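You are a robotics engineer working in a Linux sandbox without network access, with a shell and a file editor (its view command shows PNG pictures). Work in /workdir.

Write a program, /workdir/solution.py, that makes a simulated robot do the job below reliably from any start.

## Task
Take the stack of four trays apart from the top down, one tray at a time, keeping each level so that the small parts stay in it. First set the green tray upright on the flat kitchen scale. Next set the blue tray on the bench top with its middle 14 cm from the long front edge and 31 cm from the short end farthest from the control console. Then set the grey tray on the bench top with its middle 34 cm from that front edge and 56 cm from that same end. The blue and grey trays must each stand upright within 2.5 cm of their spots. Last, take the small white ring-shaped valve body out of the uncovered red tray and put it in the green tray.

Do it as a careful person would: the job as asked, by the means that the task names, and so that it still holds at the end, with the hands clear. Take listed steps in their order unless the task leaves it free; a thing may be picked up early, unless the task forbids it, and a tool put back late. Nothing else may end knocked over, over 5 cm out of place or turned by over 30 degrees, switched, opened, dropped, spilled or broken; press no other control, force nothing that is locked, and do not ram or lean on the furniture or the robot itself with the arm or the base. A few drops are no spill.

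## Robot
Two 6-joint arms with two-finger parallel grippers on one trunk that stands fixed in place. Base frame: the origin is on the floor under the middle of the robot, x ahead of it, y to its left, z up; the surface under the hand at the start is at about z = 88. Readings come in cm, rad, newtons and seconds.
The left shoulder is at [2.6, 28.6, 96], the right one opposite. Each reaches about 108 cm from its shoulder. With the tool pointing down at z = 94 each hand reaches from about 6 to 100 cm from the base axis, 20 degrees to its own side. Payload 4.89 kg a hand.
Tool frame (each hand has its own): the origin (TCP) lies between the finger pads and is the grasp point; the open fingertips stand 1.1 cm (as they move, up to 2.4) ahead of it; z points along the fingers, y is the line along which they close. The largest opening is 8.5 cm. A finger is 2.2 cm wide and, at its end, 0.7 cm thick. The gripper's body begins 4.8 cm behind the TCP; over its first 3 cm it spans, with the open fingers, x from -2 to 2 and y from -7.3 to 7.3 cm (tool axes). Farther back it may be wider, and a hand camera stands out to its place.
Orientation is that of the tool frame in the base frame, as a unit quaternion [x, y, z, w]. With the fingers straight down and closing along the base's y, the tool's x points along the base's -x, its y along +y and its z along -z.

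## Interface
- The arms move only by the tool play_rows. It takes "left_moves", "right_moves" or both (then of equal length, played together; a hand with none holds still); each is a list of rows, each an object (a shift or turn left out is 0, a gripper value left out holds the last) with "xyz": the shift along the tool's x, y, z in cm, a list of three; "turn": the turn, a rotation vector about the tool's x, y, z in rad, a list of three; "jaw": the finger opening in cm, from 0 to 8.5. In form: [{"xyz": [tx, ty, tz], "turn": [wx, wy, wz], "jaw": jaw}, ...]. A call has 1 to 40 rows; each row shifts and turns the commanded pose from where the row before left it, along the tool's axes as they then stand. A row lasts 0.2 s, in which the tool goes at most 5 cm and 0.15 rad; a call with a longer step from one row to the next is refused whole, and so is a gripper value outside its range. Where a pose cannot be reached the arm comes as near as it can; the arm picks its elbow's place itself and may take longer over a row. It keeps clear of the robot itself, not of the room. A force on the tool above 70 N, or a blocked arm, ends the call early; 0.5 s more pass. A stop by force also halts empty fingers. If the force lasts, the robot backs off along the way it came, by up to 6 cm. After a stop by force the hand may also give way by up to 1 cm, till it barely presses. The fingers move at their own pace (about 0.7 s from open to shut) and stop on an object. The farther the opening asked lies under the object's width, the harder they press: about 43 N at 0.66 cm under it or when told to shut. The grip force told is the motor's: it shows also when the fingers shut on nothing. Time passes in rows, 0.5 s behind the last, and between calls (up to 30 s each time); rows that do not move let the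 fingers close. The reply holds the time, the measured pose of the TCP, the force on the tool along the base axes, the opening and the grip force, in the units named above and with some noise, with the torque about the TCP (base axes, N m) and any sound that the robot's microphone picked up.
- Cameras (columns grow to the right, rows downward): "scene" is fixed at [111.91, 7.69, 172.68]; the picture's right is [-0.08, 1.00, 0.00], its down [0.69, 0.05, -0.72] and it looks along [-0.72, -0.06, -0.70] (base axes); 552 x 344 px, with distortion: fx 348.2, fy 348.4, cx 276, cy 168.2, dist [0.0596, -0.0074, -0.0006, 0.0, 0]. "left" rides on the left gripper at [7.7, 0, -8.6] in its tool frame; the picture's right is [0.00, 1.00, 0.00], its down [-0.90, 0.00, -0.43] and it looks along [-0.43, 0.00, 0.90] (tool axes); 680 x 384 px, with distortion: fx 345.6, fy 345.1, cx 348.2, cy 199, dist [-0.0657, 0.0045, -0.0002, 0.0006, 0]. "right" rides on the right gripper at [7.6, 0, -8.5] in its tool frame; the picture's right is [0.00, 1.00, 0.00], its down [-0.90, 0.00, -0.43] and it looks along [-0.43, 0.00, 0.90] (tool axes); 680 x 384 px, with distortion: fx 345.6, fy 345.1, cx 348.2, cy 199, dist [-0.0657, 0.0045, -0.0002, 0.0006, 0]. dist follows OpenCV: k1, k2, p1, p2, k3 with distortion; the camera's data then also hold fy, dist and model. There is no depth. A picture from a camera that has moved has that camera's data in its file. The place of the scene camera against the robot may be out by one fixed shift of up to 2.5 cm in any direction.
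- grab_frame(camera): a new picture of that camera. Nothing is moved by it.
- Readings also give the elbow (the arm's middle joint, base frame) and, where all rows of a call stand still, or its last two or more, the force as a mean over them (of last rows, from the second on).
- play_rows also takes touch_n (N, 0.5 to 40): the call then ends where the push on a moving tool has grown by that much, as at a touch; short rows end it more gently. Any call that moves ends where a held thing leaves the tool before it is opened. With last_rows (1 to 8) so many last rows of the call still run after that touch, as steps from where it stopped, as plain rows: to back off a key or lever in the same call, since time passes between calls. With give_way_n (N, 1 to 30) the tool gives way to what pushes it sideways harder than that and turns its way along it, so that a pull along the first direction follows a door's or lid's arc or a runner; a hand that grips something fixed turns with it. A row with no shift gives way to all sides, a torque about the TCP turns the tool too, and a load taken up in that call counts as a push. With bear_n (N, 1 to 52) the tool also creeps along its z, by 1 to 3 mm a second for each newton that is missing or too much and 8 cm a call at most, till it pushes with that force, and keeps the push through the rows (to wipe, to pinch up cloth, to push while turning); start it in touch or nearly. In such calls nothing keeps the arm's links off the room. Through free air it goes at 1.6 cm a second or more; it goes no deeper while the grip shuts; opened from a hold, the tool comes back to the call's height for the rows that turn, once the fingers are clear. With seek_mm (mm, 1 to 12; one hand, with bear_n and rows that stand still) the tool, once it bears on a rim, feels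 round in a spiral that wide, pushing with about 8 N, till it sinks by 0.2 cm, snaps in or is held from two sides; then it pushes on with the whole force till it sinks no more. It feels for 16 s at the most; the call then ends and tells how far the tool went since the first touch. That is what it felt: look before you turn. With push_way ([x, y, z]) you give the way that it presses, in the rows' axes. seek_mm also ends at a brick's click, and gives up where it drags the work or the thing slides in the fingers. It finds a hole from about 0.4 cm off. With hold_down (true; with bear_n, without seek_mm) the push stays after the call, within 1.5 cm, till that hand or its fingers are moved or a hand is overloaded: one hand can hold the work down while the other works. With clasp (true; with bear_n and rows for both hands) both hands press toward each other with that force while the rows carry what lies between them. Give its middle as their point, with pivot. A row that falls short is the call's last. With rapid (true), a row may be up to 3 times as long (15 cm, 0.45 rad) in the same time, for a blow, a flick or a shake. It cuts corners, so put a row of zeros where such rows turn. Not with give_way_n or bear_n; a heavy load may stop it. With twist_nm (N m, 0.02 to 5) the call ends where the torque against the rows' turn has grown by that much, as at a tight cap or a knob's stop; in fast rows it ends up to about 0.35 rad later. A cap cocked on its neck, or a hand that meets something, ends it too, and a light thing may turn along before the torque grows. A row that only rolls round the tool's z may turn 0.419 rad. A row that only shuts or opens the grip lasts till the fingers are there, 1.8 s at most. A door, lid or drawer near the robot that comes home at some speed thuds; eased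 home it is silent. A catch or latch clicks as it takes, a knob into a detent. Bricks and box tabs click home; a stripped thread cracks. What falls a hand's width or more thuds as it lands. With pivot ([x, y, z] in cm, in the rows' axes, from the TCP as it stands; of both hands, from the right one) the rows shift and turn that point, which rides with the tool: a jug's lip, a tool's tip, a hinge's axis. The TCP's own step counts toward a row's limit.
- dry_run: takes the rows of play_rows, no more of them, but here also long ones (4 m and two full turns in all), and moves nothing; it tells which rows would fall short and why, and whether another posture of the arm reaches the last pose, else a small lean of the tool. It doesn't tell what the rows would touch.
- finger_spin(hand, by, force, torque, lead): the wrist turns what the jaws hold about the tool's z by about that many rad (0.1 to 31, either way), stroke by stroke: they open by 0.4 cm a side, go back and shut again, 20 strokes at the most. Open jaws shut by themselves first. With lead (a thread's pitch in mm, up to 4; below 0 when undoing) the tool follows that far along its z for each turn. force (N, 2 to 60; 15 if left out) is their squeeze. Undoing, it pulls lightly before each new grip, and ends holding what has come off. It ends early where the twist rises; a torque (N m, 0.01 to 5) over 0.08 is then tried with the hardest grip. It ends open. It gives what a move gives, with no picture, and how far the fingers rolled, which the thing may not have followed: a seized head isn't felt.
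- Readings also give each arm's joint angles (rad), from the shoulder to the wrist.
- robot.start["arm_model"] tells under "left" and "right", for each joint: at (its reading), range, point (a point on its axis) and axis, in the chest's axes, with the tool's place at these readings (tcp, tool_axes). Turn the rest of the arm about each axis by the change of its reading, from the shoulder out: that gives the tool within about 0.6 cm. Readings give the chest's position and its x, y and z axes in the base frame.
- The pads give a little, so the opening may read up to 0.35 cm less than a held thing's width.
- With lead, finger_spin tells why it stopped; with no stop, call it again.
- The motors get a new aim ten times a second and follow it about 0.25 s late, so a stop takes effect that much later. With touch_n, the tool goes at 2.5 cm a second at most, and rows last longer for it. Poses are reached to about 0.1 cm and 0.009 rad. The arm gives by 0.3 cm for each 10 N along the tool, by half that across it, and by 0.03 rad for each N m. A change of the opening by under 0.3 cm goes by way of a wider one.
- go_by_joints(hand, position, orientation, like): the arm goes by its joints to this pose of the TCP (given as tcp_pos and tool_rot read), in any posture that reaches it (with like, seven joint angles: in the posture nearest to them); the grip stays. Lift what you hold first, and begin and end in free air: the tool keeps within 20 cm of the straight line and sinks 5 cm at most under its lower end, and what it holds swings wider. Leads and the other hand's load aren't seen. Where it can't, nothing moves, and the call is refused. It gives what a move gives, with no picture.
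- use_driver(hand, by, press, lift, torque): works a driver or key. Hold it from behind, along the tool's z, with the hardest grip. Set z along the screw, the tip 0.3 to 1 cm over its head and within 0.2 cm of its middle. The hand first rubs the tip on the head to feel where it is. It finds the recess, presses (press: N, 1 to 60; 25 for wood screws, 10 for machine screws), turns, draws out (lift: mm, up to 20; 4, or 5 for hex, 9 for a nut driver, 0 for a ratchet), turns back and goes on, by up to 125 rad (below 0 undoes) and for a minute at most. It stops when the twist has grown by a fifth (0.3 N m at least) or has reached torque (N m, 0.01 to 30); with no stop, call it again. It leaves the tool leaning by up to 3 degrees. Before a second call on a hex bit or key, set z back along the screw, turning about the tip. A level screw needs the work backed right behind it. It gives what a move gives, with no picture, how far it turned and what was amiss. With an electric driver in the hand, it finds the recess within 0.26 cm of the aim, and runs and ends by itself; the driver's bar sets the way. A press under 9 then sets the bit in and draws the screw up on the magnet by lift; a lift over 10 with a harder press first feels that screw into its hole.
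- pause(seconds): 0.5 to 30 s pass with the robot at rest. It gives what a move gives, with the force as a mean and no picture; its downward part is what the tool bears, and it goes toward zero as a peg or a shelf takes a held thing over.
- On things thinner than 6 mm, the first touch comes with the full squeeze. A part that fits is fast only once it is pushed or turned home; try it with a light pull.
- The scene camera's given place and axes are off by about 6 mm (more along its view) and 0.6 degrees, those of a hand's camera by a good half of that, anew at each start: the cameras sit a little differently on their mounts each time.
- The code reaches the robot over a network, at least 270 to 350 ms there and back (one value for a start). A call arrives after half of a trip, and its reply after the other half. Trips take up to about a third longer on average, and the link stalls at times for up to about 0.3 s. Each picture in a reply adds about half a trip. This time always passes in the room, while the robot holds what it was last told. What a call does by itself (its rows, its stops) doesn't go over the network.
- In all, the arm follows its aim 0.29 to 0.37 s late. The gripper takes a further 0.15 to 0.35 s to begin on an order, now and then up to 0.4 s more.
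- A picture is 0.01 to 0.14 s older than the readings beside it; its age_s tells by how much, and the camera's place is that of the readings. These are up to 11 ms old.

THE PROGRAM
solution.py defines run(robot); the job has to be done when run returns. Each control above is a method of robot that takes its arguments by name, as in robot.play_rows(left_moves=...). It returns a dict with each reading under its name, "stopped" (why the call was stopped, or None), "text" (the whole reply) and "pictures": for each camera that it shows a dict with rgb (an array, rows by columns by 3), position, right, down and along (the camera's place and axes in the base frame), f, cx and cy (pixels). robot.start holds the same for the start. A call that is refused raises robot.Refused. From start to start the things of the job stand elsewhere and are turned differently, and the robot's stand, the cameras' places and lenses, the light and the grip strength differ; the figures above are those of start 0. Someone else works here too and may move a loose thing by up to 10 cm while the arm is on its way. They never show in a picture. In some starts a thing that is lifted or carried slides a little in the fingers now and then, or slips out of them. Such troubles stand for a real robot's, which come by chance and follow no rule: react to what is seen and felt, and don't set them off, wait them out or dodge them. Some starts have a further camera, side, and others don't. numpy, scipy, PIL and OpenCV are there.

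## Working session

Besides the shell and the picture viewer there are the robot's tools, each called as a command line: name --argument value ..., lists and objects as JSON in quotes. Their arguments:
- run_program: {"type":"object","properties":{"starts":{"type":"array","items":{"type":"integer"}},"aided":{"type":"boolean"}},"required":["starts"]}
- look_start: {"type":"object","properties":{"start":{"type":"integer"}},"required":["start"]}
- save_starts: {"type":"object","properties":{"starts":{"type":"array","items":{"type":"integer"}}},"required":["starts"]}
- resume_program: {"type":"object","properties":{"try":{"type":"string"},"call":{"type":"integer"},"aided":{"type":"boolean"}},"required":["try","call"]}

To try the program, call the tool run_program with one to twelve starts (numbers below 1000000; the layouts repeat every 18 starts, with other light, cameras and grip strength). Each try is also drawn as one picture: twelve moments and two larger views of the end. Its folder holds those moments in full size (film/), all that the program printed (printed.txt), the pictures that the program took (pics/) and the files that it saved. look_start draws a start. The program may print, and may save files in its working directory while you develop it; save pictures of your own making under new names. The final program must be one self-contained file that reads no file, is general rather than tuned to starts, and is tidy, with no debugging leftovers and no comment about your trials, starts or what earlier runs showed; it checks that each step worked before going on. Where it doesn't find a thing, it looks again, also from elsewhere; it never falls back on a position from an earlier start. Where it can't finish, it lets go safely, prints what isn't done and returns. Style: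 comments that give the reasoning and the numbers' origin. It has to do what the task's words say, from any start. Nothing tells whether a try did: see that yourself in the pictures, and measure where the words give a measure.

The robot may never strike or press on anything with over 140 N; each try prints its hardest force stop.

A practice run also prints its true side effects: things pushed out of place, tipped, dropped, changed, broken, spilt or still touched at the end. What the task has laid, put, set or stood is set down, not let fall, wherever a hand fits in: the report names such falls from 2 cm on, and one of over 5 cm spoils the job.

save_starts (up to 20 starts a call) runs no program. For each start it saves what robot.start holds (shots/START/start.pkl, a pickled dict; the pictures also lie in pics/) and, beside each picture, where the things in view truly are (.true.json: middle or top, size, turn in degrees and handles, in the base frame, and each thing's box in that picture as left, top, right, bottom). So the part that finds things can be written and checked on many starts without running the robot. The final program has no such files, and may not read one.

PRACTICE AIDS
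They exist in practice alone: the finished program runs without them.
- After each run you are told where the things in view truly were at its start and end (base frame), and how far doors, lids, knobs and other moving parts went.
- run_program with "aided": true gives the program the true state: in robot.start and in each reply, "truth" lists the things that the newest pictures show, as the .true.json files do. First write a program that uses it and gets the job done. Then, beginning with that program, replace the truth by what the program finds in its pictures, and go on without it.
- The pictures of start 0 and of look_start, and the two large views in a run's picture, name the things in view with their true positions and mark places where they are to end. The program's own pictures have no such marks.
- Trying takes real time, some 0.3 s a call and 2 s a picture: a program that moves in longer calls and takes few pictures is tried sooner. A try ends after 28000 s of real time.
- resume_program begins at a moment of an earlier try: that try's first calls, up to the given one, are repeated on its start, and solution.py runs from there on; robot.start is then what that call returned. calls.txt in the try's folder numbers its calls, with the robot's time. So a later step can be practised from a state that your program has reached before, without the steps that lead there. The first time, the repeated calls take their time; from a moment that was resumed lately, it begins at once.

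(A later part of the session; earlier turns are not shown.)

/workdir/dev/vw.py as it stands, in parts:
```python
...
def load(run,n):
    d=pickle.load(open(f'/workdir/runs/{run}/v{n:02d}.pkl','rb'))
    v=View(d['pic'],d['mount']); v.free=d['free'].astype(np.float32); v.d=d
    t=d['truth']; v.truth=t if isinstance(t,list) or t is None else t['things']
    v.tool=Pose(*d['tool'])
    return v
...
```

run_program --starts '[2112,3413,4714,5915,6216,7517,8818,9119,10420,11721,12022,13323]'

```text
start 2112: the program ran to its end; ended at 302 s after 117 calls; force stops 0; side effects: none; picture: runs/016_start2112/film.png
truly, at the start (base frame, cm): passed tray middle [47.0, 5.9, 103.5], turned 0.0 degrees; kitchen scale pan top [71.8, 44.9, 89.8], turned -90.0 degrees; housing tray middle [47.0, 5.9, 99.2], turned 0.0 degrees; bench top top [55.0, 35.0, 88.0], turned -90.0 degrees; sample tray middle [47.0, 5.9, 94.7], turned -90.0 degrees; valve body middle [47.0, 5.9, 89.4], turned -90.0 degrees; connector housing middle [44.0, 0.7, 98.1], turned -9.0 degrees; connector housing middle [49.8, 0.7, 98.1], turned 3.0 degrees; connector housing middle [44.0, 5.7, 98.1], turned 8.0 degrees; connector housing middle [49.8, 5.7, 98.1], turned -15.0 degrees; valve body middle [42.5, 2.9, 94.0], turned -73.0 degrees; valve body middle [51.0, 2.9, 94.0], turned -39.0 degrees; connector housing middle [49.8, 10.7, 98.1], turned -27.0 degrees; valve body middle [51.0, 8.9, 94.0], turned -56.0 degrees; scrap tray middle [47.0, 5.9, 90.2], turned 0.0 degrees
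truly, at the end (base frame, cm): passed tray middle [72.3, 44.8, 91.8], turned 0.0 degrees; kitchen scale pan top [71.8, 44.9, 89.8], turned -90.0 degrees; housing tray middle [47.5, -30.1, 90.2], turned 1.0 degrees; bench top top [55.0, 35.0, 88.0], turned -90.0 degrees; sample tray middle [67.1, -5.0, 90.2], turned -90.0 degrees; valve body middle [72.4, 44.9, 91.2], turned -90.0 degrees; connector housing middle [44.5, -35.4, 89.1], turned -9.0 degrees; connector housing middle [44.5, -30.4, 89.1], turned 8.0 degrees; connector housing middle [50.3, -35.3, 89.1], turned 4.0 degrees; connector housing middle [50.3, -30.3, 89.1], turned -15.0 degrees; connector housing middle [44.4, -25.4, 89.1], turned -1.0 degrees; connector housing middle [50.3, -25.3, 89.1], turned -26.0 degrees; kitchen scale tare button middle [61.4, 39.4, 89.9], slid to -0.0 (shut 0.0, open 0.2)
truly, parts that move: kitchen scale tare button slides from 0 (shut) to 2 (open) mm: -0 at the start, -0 to -0 on the way, -0 at the end; sealing screw turns from 0 (shut) to 1980 (open) degrees: 0 at the start, 0 to 0 on the way, 0 at the end; pressure plate slides from 0 (shut) to 52 (open) mm: 0 at the start, 0 to 0 on the way, 0 at the end; seal test button slides from 0 (shut) to 4 (open) mm: -0 at the start, -0 to -0 on the way, -0 at the end; sealing pad slides from 0 (shut) to 4 (open) mm: -0 at the start, -0 to -0 on the way, -0 at the end; right press button slides from 0 (shut) to 4 (open) mm: -0 at the start, -0 to -0 on the way, -0 at the end; press ram slides from 0 (shut) to 60 (open) mm: -0 at the start, -0 to -0 on the way, -0 at the end
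Done: the three trays stand in their places and the valve body is in the green tray.

start 3413: the program ran to its end; ended at 320 s after 121 calls; force stops 0; side effects: none; picture: runs/016_start3413/film.png
truly, at the start (base frame, cm): passed tray middle [47.0, 6.8, 103.5], turned 0.0 degrees; kitchen scale pan top [71.8, 45.8, 89.8], turned -90.0 degrees; housing tray middle [47.0, 6.8, 99.2], turned 0.0 degrees; bench top top [55.0, 35.0, 88.0], turned -90.0 degrees; sample tray middle [47.0, 6.8, 94.7], turned -90.0 degrees; valve body middle [47.0, 6.8, 89.4], turned -90.0 degrees; connector housing middle [44.0, 1.6, 98.1], turned -9.0 degrees; connector housing middle [49.8, 1.6, 98.1], turned 3.0 degrees; connector housing middle [44.0, 6.6, 98.1], turned 8.0 degrees; connector housing middle [44.0, 11.6, 98.1], turned -2.0 degrees; connector housing middle [49.8, 11.6, 98.1], turned -27.0 degrees; valve body middle [51.0, 3.8, 94.0], turned -39.0 degrees; valve body middle [51.0, 9.8, 94.0], turned -56.0 degrees; scrap tray middle [47.0, 6.8, 90.2], turned 0.0 degrees
truly, at the end (base frame, cm): passed tray middle [72.4, 45.7, 91.8], turned 0.0 degrees; kitchen scale pan top [71.8, 45.8, 89.8], turned -90.0 degrees; housing tray middle [47.2, -29.9, 90.2], turned 1.0 degrees; bench top top [55.0, 35.0, 88.0], turned -90.0 degrees; sample tray middle [67.2, -4.8, 90.2], turned -90.0 degrees; valve body middle [72.7, 45.6, 91.2], turned -90.0 degrees; connector housing middle [44.1, -35.2, 89.1], turned -9.0 degrees; connector housing middle [44.2, -30.2, 89.1], turned 8.0 degrees; connector housing middle [50.0, -35.1, 89.1], turned 4.0 degrees; connector housing middle [49.9, -30.1, 89.1], turned -15.0 degrees; connector housing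 middle [44.1, -25.1, 89.1], turned -1.0 degrees; connector housing middle [49.9, -25.1, 89.1], turned -26.0 degrees; kitchen scale tare button middle [61.4, 40.3, 89.9], slid to -0.0 (shut 0.0, open 0.2)
truly, parts that move: kitchen scale tare button slides from 0 (shut) to 2 (open) mm: -0 at the start, -0 to -0 on the way, -0 at the end; sealing screw turns from 0 (shut) to 1980 (open) degrees: 0 at the start, 0 to 0 on the way, 0 at the end; pressure plate slides from 0 (shut) to 52 (open) mm: 0 at the start, 0 to 0 on the way, 0 at the end; seal test button slides from 0 (shut) to 4 (open) mm: -0 at the start, -0 to -0 on the way, -0 at the end; right press button slides from 0 (shut) to 4 (open) mm: -0 at the start, -0 to -0 on the way, -0 at the end; sealing pad slides from 0 (shut) to 4 (open) mm: -0 at the start, -0 to -0 on the way, -0 at the end
Done: the three trays stand in their places and the valve body is in the green tray.

start 4714: the program ran to its end; ended at 303 s after 118 calls; force stops 0; side effects: none; picture: runs/016_start4714/film.png
truly, at the start (base frame, cm): passed tray middle [47.0, -8.6, 103.5], turned 0.0 degrees; kitchen scale pan top [71.8, 30.4, 89.8], turned -90.0 degrees; housing tray middle [47.0, -8.6, 99.2], turned 0.0 degrees; bench top top [55.0, 30.0, 88.0], turned -90.0 degrees; sample tray middle [47.0, -8.6, 94.7], turned -90.0 degrees; connector housing middle [44.0, -13.8, 98.1], turned -9.0 degrees; connector housing middle [49.8, -13.8, 98.1], turned 3.0 degrees; connector housing middle [44.0, -3.8, 98.1], turned -2.0 degrees; connector housing middle [49.8, -3.8, 98.1], turned -27.0 degrees; valve body middle [51.0, -11.6, 94.0], turned -39.0 degrees; valve body middle [51.0, -5.6, 94.0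], turned -56.0 degrees; scrap tray middle [47.0, -8.6, 90.2], turned 0.0 degrees
truly, at the end (base frame, cm): passed tray middle [72.2, 30.3, 91.8], turned 0.0 degrees; kitchen scale pan top [71.8, 30.4, 89.8], turned -90.0 degrees; housing tray middle [47.2, -35.3, 90.2], turned 0.0 degrees; bench top top [55.0, 30.0, 88.0], turned -90.0 degrees; sample tray middle [67.2, -10.1, 90.2], turned -90.0 degrees; valve body middle [72.2, 30.2, 91.2], turned -90.0 degrees; connector housing middle [44.2, -40.5, 89.1], turned -9.0 degrees; connector housing middle [44.2, -35.5, 89.1], turned 8.0 degrees; connector housing middle [50.0, -40.5, 89.1], turned 3.0 degrees; connector housing middle [44.2, -30.5, 89.1], turned -2.0 degrees; connector housing middle [50.0, -35.5, 89.1], turned -15.0 degrees; connector housing middle [50.0, -30.5, 89.1], turned -27.0 degrees
truly, parts that move: kitchen scale tare button slides from 0 (shut) to 2 (open) mm: -0 at the start, -0 to -0 on the way, -0 at the end; sealing screw turns from 0 (shut) to 1980 (open) degrees: 0 at the start, 0 to 0 on the way, 0 at the end; seal test button slides from 0 (shut) to 4 (open) mm: -0 at the start, -0 to -0 on the way, -0 at the end; right press button slides from 0 (shut) to 4 (open) mm: -0 at the start, -0 to -0 on the way, -0 at the end; pressure plate slides from 0 (shut) to 52 (open) mm: 0 at the start, 0 to 0 on the way, 0 at the end; sealing pad slides from 0 (shut) to 4 (open) mm: -0 at the start, -0 to -0 on the way, -0 at the end
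Done: the three trays stand in their places and the valve body is in the green tray.

start 5915: the program ran to its end; ended at 326 s after 121 calls; force stops 0; side effects: none; picture: runs/016_start5915/film.png
truly, at the start (base frame, cm): passed tray middle [47.0, 6.8, 103.5], turned 0.0 degrees; kitchen scale pan top [71.8, 45.8, 89.8], turned -90.0 degrees; housing tray middle [47.0, 6.8, 99.2], turned 0.0 degrees; bench top top [55.0, 35.0, 88.0], turned -90.0 degrees; sample tray middle [47.0, 6.8, 94.7], turned -90.0 degrees; connector housing middle [44.0, 11.6, 98.1], turned -2.0 degrees; connector housing middle [49.8, 11.6, 98.1], turned -27.0 degrees; connector housing middle [44.0, 1.6, 98.1], turned -9.0 degrees; connector housing middle [49.8, 1.6, 98.1], turned 3.0 degrees; valve body middle [51.0, 9.8, 94.0], turned -56.0 degrees; valve body middle [51.0, 3.8, 94.0], turned -39.0 degrees; scrap tray middle [47.0, 6.8, 90.2], turned 0.0 degrees
truly, at the end (base frame, cm): passed tray middle [72.4, 45.8, 91.8], turned 0.0 degrees; kitchen scale pan top [71.8, 45.8, 89.8], turned -90.0 degrees; housing tray middle [47.4, -30.1, 90.2], turned 0.0 degrees; bench top top [55.0, 35.0, 88.0], turned -90.0 degrees; sample tray middle [67.3, -5.0, 90.2], turned -90.0 degrees; valve body middle [72.3, 46.0, 91.2], turned -90.0 degrees; connector housing middle [44.3, -35.3, 89.1], turned -9.0 degrees; connector housing middle [44.4, -30.3, 89.1], turned 8.0 degrees; connector housing middle [50.1, -35.3, 89.1], turned 3.0 degrees; connector housing middle [50.1, -30.3, 89.1], turned -15.0 degrees; connector housing middle [44.4, -25.3, 89.1], turned -2.0 degrees; connector housing middle [50.2, -25.3, 89.1], turned -27.0 degrees;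 kitchen scale tare button middle [61.4, 40.3, 89.9], slid to -0.0 (shut 0.0, open 0.2)
truly, parts that move: kitchen scale tare button slides from 0 (shut) to 2 (open) mm: -0 at the start, -0 to -0 on the way, -0 at the end; sealing screw turns from 0 (shut) to 1980 (open) degrees: 0 at the start, 0 to 0 on the way, 0 at the end; seal test button slides from 0 (shut) to 4 (open) mm: -0 at the start, -0 to -0 on the way, -0 at the end; right press button slides from 0 (shut) to 4 (open) mm: -0 at the start, -0 to -0 on the way, -0 at the end; pressure plate slides from 0 (shut) to 52 (open) mm: 0 at the start, 0 to 0 on the way, 0 at the end; sealing pad slides from 0 (shut) to 4 (open) mm: -0 at the start, -0 to -0 on the way, -0 at the end
Done: the three trays stand in their places and the valve body is in the green tray.

start 6216: the program ran to its end; ended at 379 s after 143 calls; force stops 0; side effects: none; picture: runs/016_start6216/film.png
truly, at the start (base frame, cm): passed tray middle [47.0, 5.9, 103.5], turned 0.0 degrees; kitchen scale pan top [71.8, 44.9, 89.8], turned -90.0 degrees; housing tray middle [47.0, 5.9, 99.2], turned 0.0 degrees; bench top top [55.0, 35.0, 88.0], turned -90.0 degrees; sample tray middle [47.0, 5.9, 94.7], turned -90.0 degrees; valve body middle [47.0, 5.9, 89.4], turned -90.0 degrees; connector housing middle [44.0, 0.7, 98.1], turned -9.0 degrees; connector housing middle [49.8, 0.7, 98.1], turned 3.0 degrees; connector housing middle [44.0, 5.7, 98.1], turned 8.0 degrees; connector housing middle [49.8, 5.7, 98.1], turned -15.0 degrees; valve body middle [42.5, 2.9, 94.0], turned -73.0 degrees; connector housing middle [44.0, 10.7, 98.1], turned -2.0 degrees; valve body middle [51.0, 2.9, 94.0], turned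 -39.0 degrees; connector housing middle [49.8, 10.7, 98.1], turned -27.0 degrees; valve body middle [51.0, 8.9, 94.0], turned -56.0 degrees; scrap tray middle [47.0, 5.9, 90.2], turned 0.0 degrees
truly, at the end (base frame, cm): passed tray middle [72.2, 44.9, 91.8], turned 0.0 degrees; kitchen scale pan top [71.8, 44.9, 89.8], turned -90.0 degrees; housing tray middle [47.2, -30.1, 90.2], turned 0.0 degrees; bench top top [55.0, 35.0, 88.0], turned -90.0 degrees; sample tray middle [67.2, -4.9, 90.2], turned -90.0 degrees; valve body middle [72.4, 44.9, 91.2], turned -90.0 degrees; connector housing middle [44.2, -35.3, 89.1], turned -9.0 degrees; connector housing middle [44.2, -30.3, 89.1], turned 8.0 degrees; connector housing middle [50.0, -35.3, 89.1], turned 4.0 degrees; connector housing middle [50.0, -30.3, 89.1], turned -15.0 degrees; connector housing middle [44.1, -25.3, 89.1], turned -1.0 degrees; connector housing middle [49.9, -25.3, 89.1], turned -26.0 degrees; kitchen scale tare button middle [61.4, 39.4, 89.9], slid to -0.0 (shut 0.0, open 0.2)
truly, parts that move: kitchen scale tare button slides from 0 (shut) to 2 (open) mm: -0 at the start, -0 to -0 on the way, -0 at the end; sealing screw turns from 0 (shut) to 1980 (open) degrees: 0 at the start, 0 to 0 on the way, 0 at the end; pressure plate slides from 0 (shut) to 52 (open) mm: 0 at the start, 0 to 0 on the way, 0 at the end; seal test button slides from 0 (shut) to 4 (open) mm: -0 at the start, -0 to -0 on the way, -0 at the end; sealing pad slides from 0 (shut) to 4 (open) mm: -0 at the start, -0 to -0 on the way, -0 at the end; right press button slides from 0 (shut) to 4 (open) mm: -0 at the start, -0 to -0 on the way, -0 at the end; press ram slides from 0 (shut) to 60 (open) mm: -0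 at the start, -0 to -0 on the way, -0 at the end
Done: the three trays stand in their places and the valve body is in the green tray.

start 7517: the program ran to its end; ended at 307 s after 120 calls; force stops 0; side effects: none; picture: runs/016_start7517/film.png
truly, at the start (base frame, cm): passed tray middle [47.0, 6.8, 103.5], turned 0.0 degrees; kitchen scale pan top [71.8, 45.8, 89.8], turned -90.0 degrees; housing tray middle [47.0, 6.8, 99.2], turned 0.0 degrees; bench top top [55.0, 35.0, 88.0], turned -90.0 degrees; sample tray middle [47.0, 6.8, 94.7], turned -90.0 degrees; valve body middle [47.0, 6.8, 89.4], turned -90.0 degrees; connector housing middle [44.0, 11.6, 98.1], turned -2.0 degrees; connector housing middle [44.0, 1.6, 98.1], turned -9.0 degrees; connector housing middle [49.8, 11.6, 98.1], turned -27.0 degrees; connector housing middle [44.0, 6.6, 98.1], turned 8.0 degrees; connector housing middle [49.8, 1.6, 98.1], turned 3.0 degrees; connector housing middle [49.8, 6.6, 98.1], turned -15.0 degrees; scrap tray middle [47.0, 6.8, 90.2], turned 0.0 degrees
truly, at the end (base frame, cm): passed tray middle [72.3, 45.7, 91.8], turned 0.0 degrees; kitchen scale pan top [71.8, 45.8, 89.8], turned -90.0 degrees; housing tray middle [47.3, -30.4, 90.2], turned 0.0 degrees; bench top top [55.0, 35.0, 88.0], turned -90.0 degrees; sample tray middle [67.1, -5.0, 90.2], turned -90.0 degrees; valve body middle [72.6, 45.8, 91.2], turned -90.0 degrees; connector housing middle [44.2, -35.6, 89.1], turned -10.0 degrees; connector housing middle [44.3, -30.6, 89.1], turned 7.0 degrees; connector housing middle [50.1, -35.6, 89.1], turned 3.0 degrees; connector housing middle [50.1, -30.6, 89.1], turned -16.0 degrees; connector housing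 middle [44.4, -25.6, 89.1], turned -2.0 degrees; connector housing middle [50.2, -25.6, 89.1], turned -27.0 degrees; kitchen scale tare button middle [61.4, 40.3, 89.9], slid to -0.0 (shut 0.0, open 0.2)
truly, parts that move: kitchen scale tare button slides from 0 (shut) to 2 (open) mm: -0 at the start, -0 to -0 on the way, -0 at the end; sealing screw turns from 0 (shut) to 1980 (open) degrees: 0 at the start, 0 to 0 on the way, 0 at the end; pressure plate slides from 0 (shut) to 52 (open) mm: 0 at the start, 0 to 0 on the way, 0 at the end; seal test button slides from 0 (shut) to 4 (open) mm: -0 at the start, -0 to -0 on the way, -0 at the end; sealing pad slides from 0 (shut) to 4 (open) mm: -0 at the start, -0 to -0 on the way, -0 at the end; right press button slides from 0 (shut) to 4 (open) mm: -0 at the start, -0 to -0 on the way, -0 at the end; press ram slides from 0 (shut) to 60 (open) mm: -0 at the start, -0 to -0 on the way, -0 at the end
Done: the three trays stand in their places and the valve body is in the green tray.

start 8818: the program ran to its end; ended at 329 s after 121 calls; force stops 0; side effects: none; picture: runs/016_start8818/film.png
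truly, at the start (base frame, cm): passed tray middle [47.0, -8.6, 103.5], turned 0.0 degrees; kitchen scale pan top [71.8, 30.4, 89.8], turned -90.0 degrees; housing tray middle [47.0, -8.6, 99.2], turned 0.0 degrees; bench top top [55.0, 30.0, 88.0], turned -90.0 degrees; sample tray middle [47.0, -8.6, 94.7], turned -90.0 degrees; connector housing middle [49.8, -13.8, 98.1], turned 3.0 degrees; connector housing middle [44.0, -13.8, 98.1], turned -9.0 degrees; connector housing middle [44.0, -3.8, 98.1], turned -2.0 degrees; valve body middle [51.0, -11.6, 94.0], turned -39.0 degrees; connector housing middle [49.8, -3.8, 98.1], turned -27.0 degrees; valve body middle [51.0, -5.6, 94.0], turned -56.0 degrees; sponge middle [67.0, -33.0, 89.6]; scrap tray middle [47.0, -8.6, 90.2], turned 0.0 degrees; nail brush middle [67.0, -42.0, 89.7], turned 5.0 degrees
truly, at the end (base frame, cm): passed tray middle [72.4, 30.4, 91.8], turned 0.0 degrees; kitchen scale pan top [71.8, 30.4, 89.8], turned -90.0 degrees; housing tray middle [47.2, -35.1, 90.2], turned 0.0 degrees; bench top top [55.0, 30.0, 88.0], turned -90.0 degrees; sample tray middle [67.1, -9.8, 90.2], turned -90.0 degrees; valve body middle [72.4, 30.3, 91.2], turned -90.0 degrees; connector housing middle [44.2, -40.3, 89.1], turned -9.0 degrees; connector housing middle [44.3, -35.3, 89.1], turned 7.0 degrees; connector housing middle [50.0, -40.3, 89.1], turned 3.0 degrees; connector housing middle [44.2, -30.3, 89.1], turned -2.0 degrees; connector housing middle [50.0, -35.3, 89.1], turned -15.0 degrees; connector housing middle [50.1, -30.3, 89.1], turned -27.0 degrees
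truly, parts that move: kitchen scale tare button slides from 0 (shut) to 2 (open) mm: -0 at the start, -0 to -0 on the way, -0 at the end; sealing screw turns from 0 (shut) to 1980 (open) degrees: 0 at the start, 0 to 0 on the way, 0 at the end; seal test button slides from 0 (shut) to 4 (open) mm: -0 at the start, -0 to -0 on the way, -0 at the end; right press button slides from 0 (shut) to 4 (open) mm: -0 at the start, -0 to -0 on the way, -0 at the end; pressure plate slides from 0 (shut) to 52 (open) mm: 0 at the start, 0 to 0 on the way, 0 at the end; sealing pad slides from 0 (shut) to 4 (open) mm: -0 at the start, -0 to -0 on the way, -0 at the end
Done: the three trays stand in their places and the valve body is in the green tray.

start 9119: the program ran to its end; ended at 309 s after 117 calls; force stops 0; side effects: none; picture: runs/016_start9119/film.png
truly, at the start (base frame, cm): passed tray middle [47.0, 6.8, 103.5], turned 0.0 degrees; kitchen scale pan top [71.8, 45.8, 89.8], turned -90.0 degrees; housing tray middle [47.0, 6.8, 99.2], turned 0.0 degrees; bench top top [55.0, 35.0, 88.0], turned -90.0 degrees; sample tray middle [47.0, 6.8, 94.7], turned -90.0 degrees; valve body middle [47.0, 6.8, 89.4], turned -90.0 degrees; connector housing middle [44.0, 1.6, 98.1], turned -9.0 degrees; connector housing middle [44.0, 11.6, 98.1], turned -2.0 degrees; connector housing middle [49.8, 1.6, 98.1], turned 3.0 degrees; connector housing middle [49.8, 11.6, 98.1], turned -27.0 degrees; connector housing middle [44.0, 6.6, 98.1], turned 8.0 degrees; connector housing middle [49.8, 6.6, 98.1], turned -15.0 degrees; valve body middle [51.0, 3.8, 94.0], turned -39.0 degrees; valve body middle [51.0, 9.8, 94.0], turned -56.0 degrees;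 scrap tray middle [47.0, 6.8, 90.2], turned 0.0 degrees; sponge middle [67.0, -28.0, 89.6]
truly, at the end (base frame, cm): passed tray middle [72.4, 45.8, 91.8], turned 0.0 degrees; kitchen scale pan top [71.8, 45.8, 89.8], turned -90.0 degrees; housing tray middle [47.1, -30.1, 90.2], turned 0.0 degrees; bench top top [55.0, 35.0, 88.0], turned -90.0 degrees; sample tray middle [67.3, -4.9, 90.2], turned -90.0 degrees; valve body middle [72.2, 45.8, 91.2], turned -90.0 degrees; connector housing middle [44.0, -35.3, 89.1], turned -9.0 degrees; connector housing middle [44.2, -30.3, 89.1], turned 8.0 degrees; connector housing middle [49.8, -35.3, 89.1], turned 3.0 degrees; connector housing middle [49.8, -30.3, 89.1], turned -15.0 degrees; connector housing middle [44.1, -25.3, 89.1], turned -2.0 degrees; connector housing middle [49.8, -25.3, 89.1], turned -27.0 degrees; kitchen scale tare button middle [61.4, 40.3, 89.9], slid to -0.0 (shut 0.0, open 0.2)
truly, parts that move: kitchen scale tare button slides from 0 (shut) to 2 (open) mm: -0 at the start, -0 to -0 on the way, -0 at the end; sealing screw turns from 0 (shut) to 1980 (open) degrees: 0 at the start, 0 to 0 on the way, 0 at the end; pressure plate slides from 0 (shut) to 52 (open) mm: 0 at the start, 0 to 0 on the way, 0 at the end; seal test button slides from 0 (shut) to 4 (open) mm: -0 at the start, -0 to -0 on the way, -0 at the end; right press button slides from 0 (shut) to 4 (open) mm: -0 at the start, -0 to -0 on the way, -0 at the end; sealing pad slides from 0 (shut) to 4 (open) mm: -0 at the start, -0 to -0 on the way, -0 at the end
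Done: the three trays stand in their places and the valve body is in the green tray.

start 10420: the program ran to its end; ended at 306 s after 117 calls; force stops 0; side effects: none; picture: runs/016_start10420/film.png
truly, at the start (base frame, cm): passed tray middle [47.0, -8.6, 103.5], turned 0.0 degrees; kitchen scale pan top [71.8, 30.4, 89.8], turned -90.0 degrees; housing tray middle [47.0, -8.6, 99.2], turned 0.0 degrees; bench top top [55.0, 30.0, 88.0], turned -90.0 degrees; sample tray middle [47.0, -8.6, 94.7], turned -90.0 degrees; connector housing middle [44.0, -3.8, 98.1], turned -2.0 degrees; connector housing middle [49.8, -3.8, 98.1], turned -27.0 degrees; connector housing middle [44.0, -13.8, 98.1], turned -9.0 degrees; connector housing middle [49.8, -13.8, 98.1], turned 3.0 degrees; valve body middle [51.0, -5.6, 94.0], turned -56.0 degrees; valve body middle [51.0, -11.6, 94.0], turned -39.0 degrees; scrap tray middle [47.0, -8.6, 90.2], turned 0.0 degrees
truly, at the end (base frame, cm): passed tray middle [72.2, 30.4, 91.8], turned 0.0 degrees; kitchen scale pan top [71.8, 30.4, 89.8], turned -90.0 degrees; housing tray middle [47.4, -35.3, 90.2], turned 0.0 degrees; bench top top [55.0, 30.0, 88.0], turned -90.0 degrees; sample tray middle [67.2, -10.3, 90.2], turned -90.0 degrees; valve body middle [72.3, 30.6, 91.2], turned -90.0 degrees; connector housing middle [44.3, -40.5, 89.1], turned -9.0 degrees; connector housing middle [44.4, -35.5, 89.1], turned 7.0 degrees; connector housing middle [50.1, -40.6, 89.1], turned 3.0 degrees; connector housing middle [44.4, -30.5, 89.1], turned -2.0 degrees; connector housing middle [50.1, -35.6, 89.1], turned -15.0 degrees; connector housing middle [50.2, -30.6, 89.1], turned -27.0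 degrees
truly, parts that move: kitchen scale tare button slides from 0 (shut) to 2 (open) mm: -0 at the start, -0 to -0 on the way, -0 at the end; sealing screw turns from 0 (shut) to 1980 (open) degrees: 0 at the start, 0 to 0 on the way, 0 at the end; seal test button slides from 0 (shut) to 4 (open) mm: -0 at the start, -0 to -0 on the way, -0 at the end; pressure plate slides from 0 (shut) to 52 (open) mm: 0 at the start, 0 to 0 on the way, 0 at the end; sealing pad slides from 0 (shut) to 4 (open) mm: -0 at the start, -0 to -0 on the way, -0 at the end
Done: the three trays stand in their places and the valve body is in the green tray.

start 11721: the program ran to its end; ended at 311 s after 117 calls; force stops 0; side effects: none; picture: runs/016_start11721/film.png
truly, at the start (base frame, cm): passed tray middle [52.0, 1.3, 103.5], turned 0.0 degrees; kitchen scale pan top [76.8, 40.3, 89.8], turned -90.0 degrees; housing tray middle [52.0, 1.3, 99.2], turned 0.0 degrees; bench top top [60.0, 40.0, 88.0], turned -90.0 degrees; sample tray middle [52.0, 1.3, 94.7], turned -90.0 degrees; connector housing middle [49.0, -3.9, 98.1], turned -9.0 degrees; connector housing middle [54.8, -3.9, 98.1], turned 3.0 degrees; connector housing middle [49.0, 6.1, 98.1], turned -2.0 degrees; valve body middle [47.5, -1.7, 94.0], turned -73.0 degrees; connector housing middle [54.8, 6.1, 98.1], turned -27.0 degrees; scrap tray middle [52.0, 1.3, 90.2], turned 0.0 degrees
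truly, at the end (base frame, cm): passed tray middle [77.3, 40.3, 91.8], turned 0.0 degrees; kitchen scale pan top [76.8, 40.3, 89.8], turned -90.0 degrees; housing tray middle [52.4, -24.9, 90.2], turned 0.0 degrees; bench top top [60.0, 40.0, 88.0], turned -90.0 degrees; sample tray middle [72.1, 0.3, 90.2], turned -90.0 degrees; valve body middle [77.3, 40.2, 91.2], turned -90.0 degrees; connector housing middle [49.3, -30.1, 89.1], turned -9.0 degrees; connector housing middle [49.3, -25.2, 89.1], turned 7.0 degrees; connector housing middle [55.1, -30.1, 89.1], turned 3.0 degrees; connector housing middle [55.2, -25.1, 89.1], turned -15.0 degrees; connector housing middle [49.4, -20.1, 89.1], turned -2.0 degrees
truly, parts that move: kitchen scale tare button slides from 0 (shut) to 2 (open) mm: -0 at the start, -0 to -0 on the way, -0 at the end; sealing screw turns from 0 (shut) to 1980 (open) degrees: 0 at the start, 0 to 0 on the way, 0 at the end; pressure plate slides from 0 (shut) to 52 (open) mm: 0 at the start, 0 to 0 on the way, 0 at the end; seal test button slides from 0 (shut) to 4 (open) mm: -0 at the start, -0 to -0 on the way, -0 at the end; sealing pad slides from 0 (shut) to 4 (open) mm: -0 at the start, -0 to -0 on the way, -0 at the end
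Done: the three trays stand in their places and the valve body is in the green tray.

start 12022: the program ran to its end; ended at 310 s after 118 calls; force stops 0; side effects: none; picture: runs/016_start12022/film.png
truly, at the start (base frame, cm): passed tray middle [47.0, -8.6, 103.5], turned 0.0 degrees; kitchen scale pan top [71.8, 30.4, 89.8], turned -90.0 degrees; housing tray middle [47.0, -8.6, 99.2], turned 0.0 degrees; bench top top [55.0, 30.0, 88.0], turned -90.0 degrees; sample tray middle [47.0, -8.6, 94.7], turned -90.0 degrees; connector housing middle [44.0, -3.8, 98.1], turned -2.0 degrees; connector housing middle [49.8, -3.8, 98.1], turned -27.0 degrees; valve body middle [42.5, -11.6, 94.0], turned -73.0 degrees; valve body middle [51.0, -11.6, 94.0], turned -39.0 degrees; valve body middle [51.0, -5.6, 94.0], turned -56.0 degrees; scrap tray middle [47.0, -8.6, 90.2], turned 0.0 degrees
truly, at the end (base frame, cm): passed tray middle [72.4, 30.4, 91.8], turned 0.0 degrees; kitchen scale pan top [71.8, 30.4, 89.8], turned -90.0 degrees; housing tray middle [47.1, -35.3, 90.2], turned -1.0 degrees; bench top top [55.0, 30.0, 88.0], turned -90.0 degrees; sample tray middle [67.3, -10.3, 90.2], turned -90.0 degrees; valve body middle [72.4, 30.4, 91.2], turned -90.0 degrees; connector housing middle [44.0, -40.4, 89.1], turned -10.0 degrees; connector housing middle [44.0, -35.4, 89.1], turned 7.0 degrees; connector housing middle [49.8, -40.5, 89.1], turned 2.0 degrees; connector housing middle [44.1, -30.4, 89.1], turned -2.0 degrees; connector housing middle [49.9, -35.5, 89.1], turned -16.0 degrees; connector housing middle [49.9, -30.5, 89.1], turned -27.0 degrees
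truly, parts that move: kitchen scale tare button slides from 0 (shut) to 2 (open) mm: -0 at the start, -0 to -0 on the way, -0 at the end; sealing screw turns from 0 (shut) to 1980 (open) degrees: 0 at the start, 0 to 0 on the way, 0 at the end; pressure plate slides from 0 (shut) to 52 (open) mm: 0 at the start, 0 to 0 on the way, 0 at the end; seal test button slides from 0 (shut) to 4 (open) mm: -0 at the start, -0 to -0 on the way, -0 at the end; right press button slides from 0 (shut) to 4 (open) mm: -0 at the start, -0 to -0 on the way, -0 at the end; sealing pad slides from 0 (shut) to 4 (open) mm: -0 at the start, -0 to -0 on the way, -0 at the end
Done: the three trays stand in their places and the valve body is in the green tray.

start 13323: the program ran to its end; ended at 307 s after 117 calls; force stops 0; side effects: none; picture: runs/016_start13323/film.png
truly, at the start (base frame, cm): passed tray middle [52.0, 1.3, 103.5], turned 0.0 degrees; kitchen scale pan top [76.8, 40.3, 89.8], turned -90.0 degrees; housing tray middle [52.0, 1.3, 99.2], turned 0.0 degrees; bench top top [60.0, 40.0, 88.0], turned -90.0 degrees; sample tray middle [52.0, 1.3, 94.7], turned -90.0 degrees; connector housing middle [49.0, -3.9, 98.1], turned -9.0 degrees; connector housing middle [49.0, 6.1, 98.1], turned -2.0 degrees; connector housing middle [54.8, -3.9, 98.1], turned 3.0 degrees; valve body middle [47.5, -1.7, 94.0], turned -73.0 degrees; connector housing middle [54.8, 6.1, 98.1], turned -27.0 degrees; valve body middle [56.0, -1.7, 94.0], turned -39.0 degrees
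truly, at the end (base frame, cm): passed tray middle [77.3, 40.4, 91.8], turned 0.0 degrees; kitchen scale pan top [76.8, 40.3, 89.8], turned -90.0 degrees; housing tray middle [52.1, -25.0, 90.2], turned 0.0 degrees; bench top top [60.0, 40.0, 88.0], turned -90.0 degrees; sample tray middle [72.1, 0.2, 90.2], turned -90.0 degrees; valve body middle [77.3, 40.3, 91.2], turned -90.0 degrees; connector housing middle [49.1, -30.2, 89.1], turned -9.0 degrees; connector housing middle [49.1, -25.2, 89.1], turned 8.0 degrees; connector housing middle [54.9, -30.2, 89.1], turned 3.0 degrees; connector housing middle [54.9, -25.2, 89.1], turned -15.0 degrees; connector housing middle [49.1, -20.2, 89.1], turned -2.0 degrees
truly, parts that move: kitchen scale tare button slides from 0 (shut) to 2 (open) mm: -0 at the start, -0 to -0 on the way, -0 at the end; sealing screw turns from 0 (shut) to 1980 (open) degrees: 0 at the start, 0 to 0 on the way, 0 at the end; seal test button slides from 0 (shut) to 4 (open) mm: -0 at the start, -0 to -0 on the way, -0 at the end; pressure plate slides from 0 (shut) to 52 (open) mm: 0 at the start, 0 to 0 on the way, 0 at the end; sealing pad slides from 0 (shut) to 4 (open) mm: -0 at the start, -0 to -0 on the way, -0 at the end
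Done: the three trays stand in their places and the valve body is in the green tray.
```

View /workdir/runs/016_start6216/film.png

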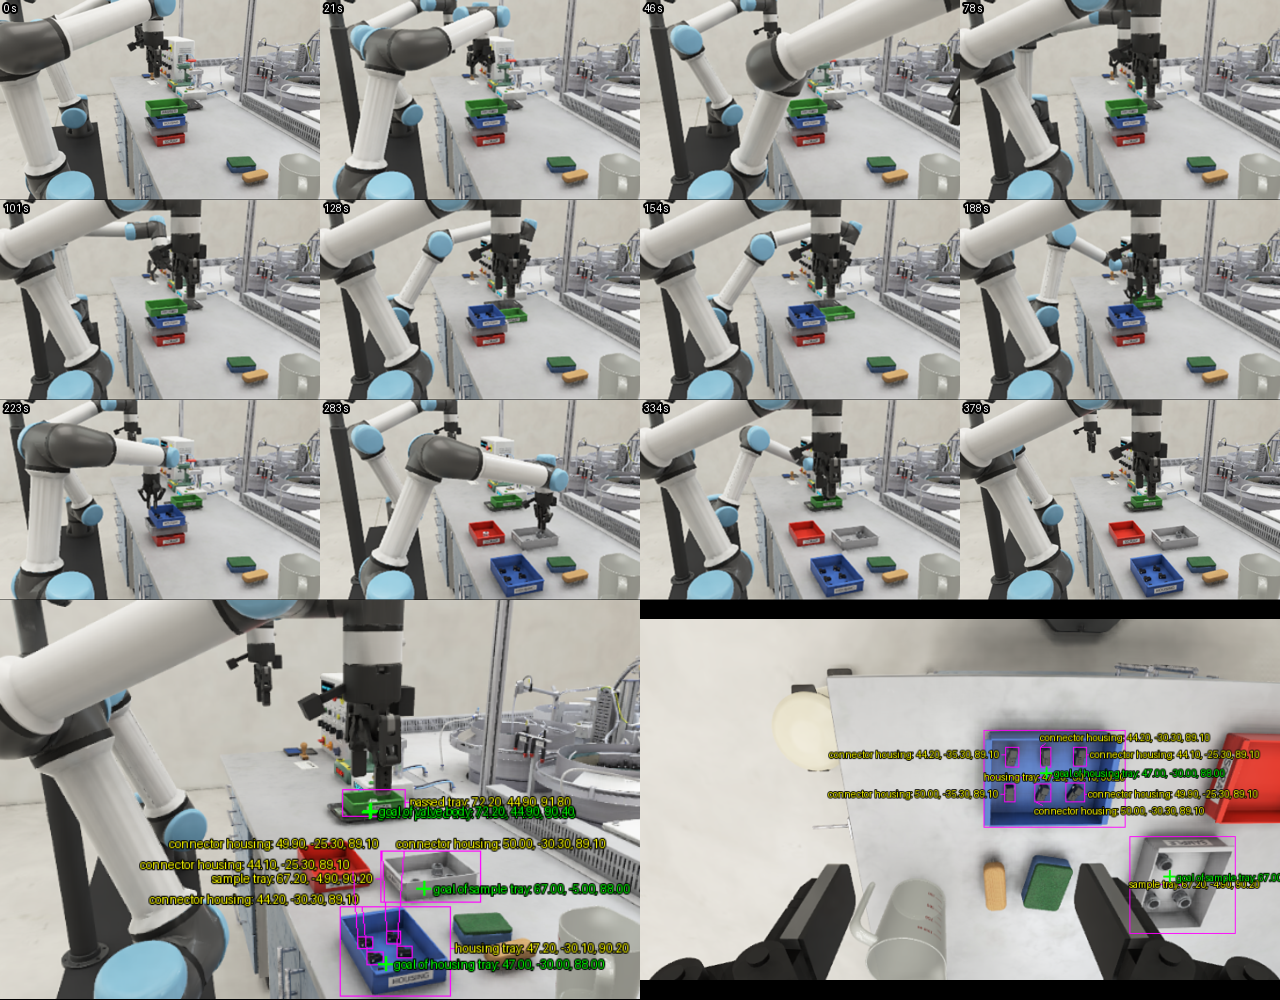

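```bash
cd /workdir; for s in 6216 2112; do awk '{printf "%s", ($4=="grab_frame"?"["$1"]":".")}' runs/016_start$s/calls.txt; echo; done; ls runs/016_start6216/pics | tr '\n' ' ' | cut -c1-1500; cat dev/mont.py
```

```text
..[3].[5].[7].[9].[11].[13].[15].[17].[19]..[22].[24].[26].[28].[30].[32].[34].[36].[38].......[46].[48].[50].[52].[54].[56].[58].[60].[62].[64]....[69]....[74].[76]..[79].[81].[83]........[92].[94].[96].[98]........[107]..[110][111].[113][114].[116].....[122]....[127][128]..[131].[133]..[136].[138].[140][141]..
..[3].[5].[7].[9].[11].[13].[15].[17].[19]..[22].[24].[26].[28].[30].[32].[34].[36].[38]....[43]....[48].[50]..[53].[55].[57]........[66].[68].[70].[72]........[81]..[84][85].[87][88].[90].....[96]....[101][102]..[105].[107]..[110].[112].[114][115]..
000_left.json 000_left.png 000_right.json 000_right.png 000_scene.json 000_scene.png 000_side.json 000_side.png 004_right.json 004_right.png 006_right.json 006_right.png 009_right.json 009_right.png 012_right.json 012_right.png 015_right.json 015_right.png 018_right.json 018_right.png 020_right.json 020_right.png 023_right.json 023_right.png 025_right.json 025_right.png 029_left.json 029_left.png 032_left.json 032_left.png 035_left.json 035_left.png 038_left.json 038_left.png 041_left.json 041_left.png 043_left.json 043_left.png 046_left.json 046_left.png 049_left.json 049_left.png 051_left.json 051_left.png 062_left.json 062_left.png 064_left.json 064_left.png 067_left.json 067_left.png 069_left.json 069_left.png 072_left.json 072_left.png 074_left.json 074_left.png 077_left.json 077_left.png 079_left.json 079_left.png 082_left.json 082_left.png 084_left.json 084_left.png 090_left.json 090_left.png 096_left.json 096_left.png 099_left.json 099_left.png 103_right.json 103_right.png 105_right.json 105_right.png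 107_right.json 107_right.png 119_right.json 119_right.png 121_right.json 121_right.png 123_right.json 123_right.png 125_right.json 125_right.png 136_right.json 136_right.png 139_left.json 139_left.png 140_left.json 140_left.png 143_left.json 143_left.png 144_left.json 144_left.png 146_left.json 146_left.png 153_left.json 153_left.png 159_left.json 159_left.png 160_left.json 160_left.png 163_right.json 163_right.png 166_right.json 166_right.png 169_left.json 169_left.png 
import sys, cv2, numpy as np
def mont(files,out,cols=2,scale=1.0):
    ims=[cv2.imread(f) if isinstance(f,str) else f for f in files]
    h=max(i.shape[0] for i in ims); w=max(i.shape[1] for i in ims)
    rows=(len(ims)+cols-1)//cols
    M=np.zeros((h*rows,w*cols,3),np.uint8)
    for k,i in enumerate(ims):
        M[k//cols*h:k//cols*h+i.shape[0],k%cols*w:k%cols*w+i.shape[1]]=i
    if scale!=1: M=cv2.resize(M,None,fx=scale,fy=scale,interpolation=cv2.INTER_AREA if scale<1 else cv2.INTER_CUBIC)
    cv2.imwrite(out,M)
if __name__=='__main__':
    mont(sys.argv[3:],'/tmp/m.png',int(sys.argv[1]),float(sys.argv[2]))
```

```bash
cd /workdir/runs/016_start6216/pics && python3 /workdir/dev/mont.py 3 0.62 062_left.png 064_left.png 067_left.png 069_left.png 072_left.png 074_left.png 077_left.png 079_left.png 082_left.png 084_left.png 090_left.png 096_left.png; for f in 062 064 067 069 072 074 077 079 082 084; do python3 -c "
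import json;d=json.load(open('${f}_left.json'));print('$f',[round(x,1) for x in d['position']],[round(x,2) for x in d['along']])"; done
```

```text
062 [65.9, 28.5, 123.4] [0.15, -0.03, -0.99]
064 [65.0, 24.3, 123.7] [0.03, -0.01, -1.0]
067 [67.6, 44.6, 121.2] [0.08, 0.01, -1.0]
069 [66.1, 23.8, 113.7] [-0.0, 0.0, -1.0]
072 [57.9, 16.0, 104.7] [-0.01, 0.43, -0.9]
074 [64.8, 24.3, 123.7] [0.04, -0.01, -1.0]
077 [65.8, 27.8, 123.0] [0.19, -0.05, -0.98]
079 [67.5, 44.8, 121.4] [0.08, 0.0, -1.0]
082 [71.9, 26.3, 113.7] [0.0, -0.01, -1.0]
084 [63.4, 18.5, 104.8] [-0.01, 0.43, -0.9]
```

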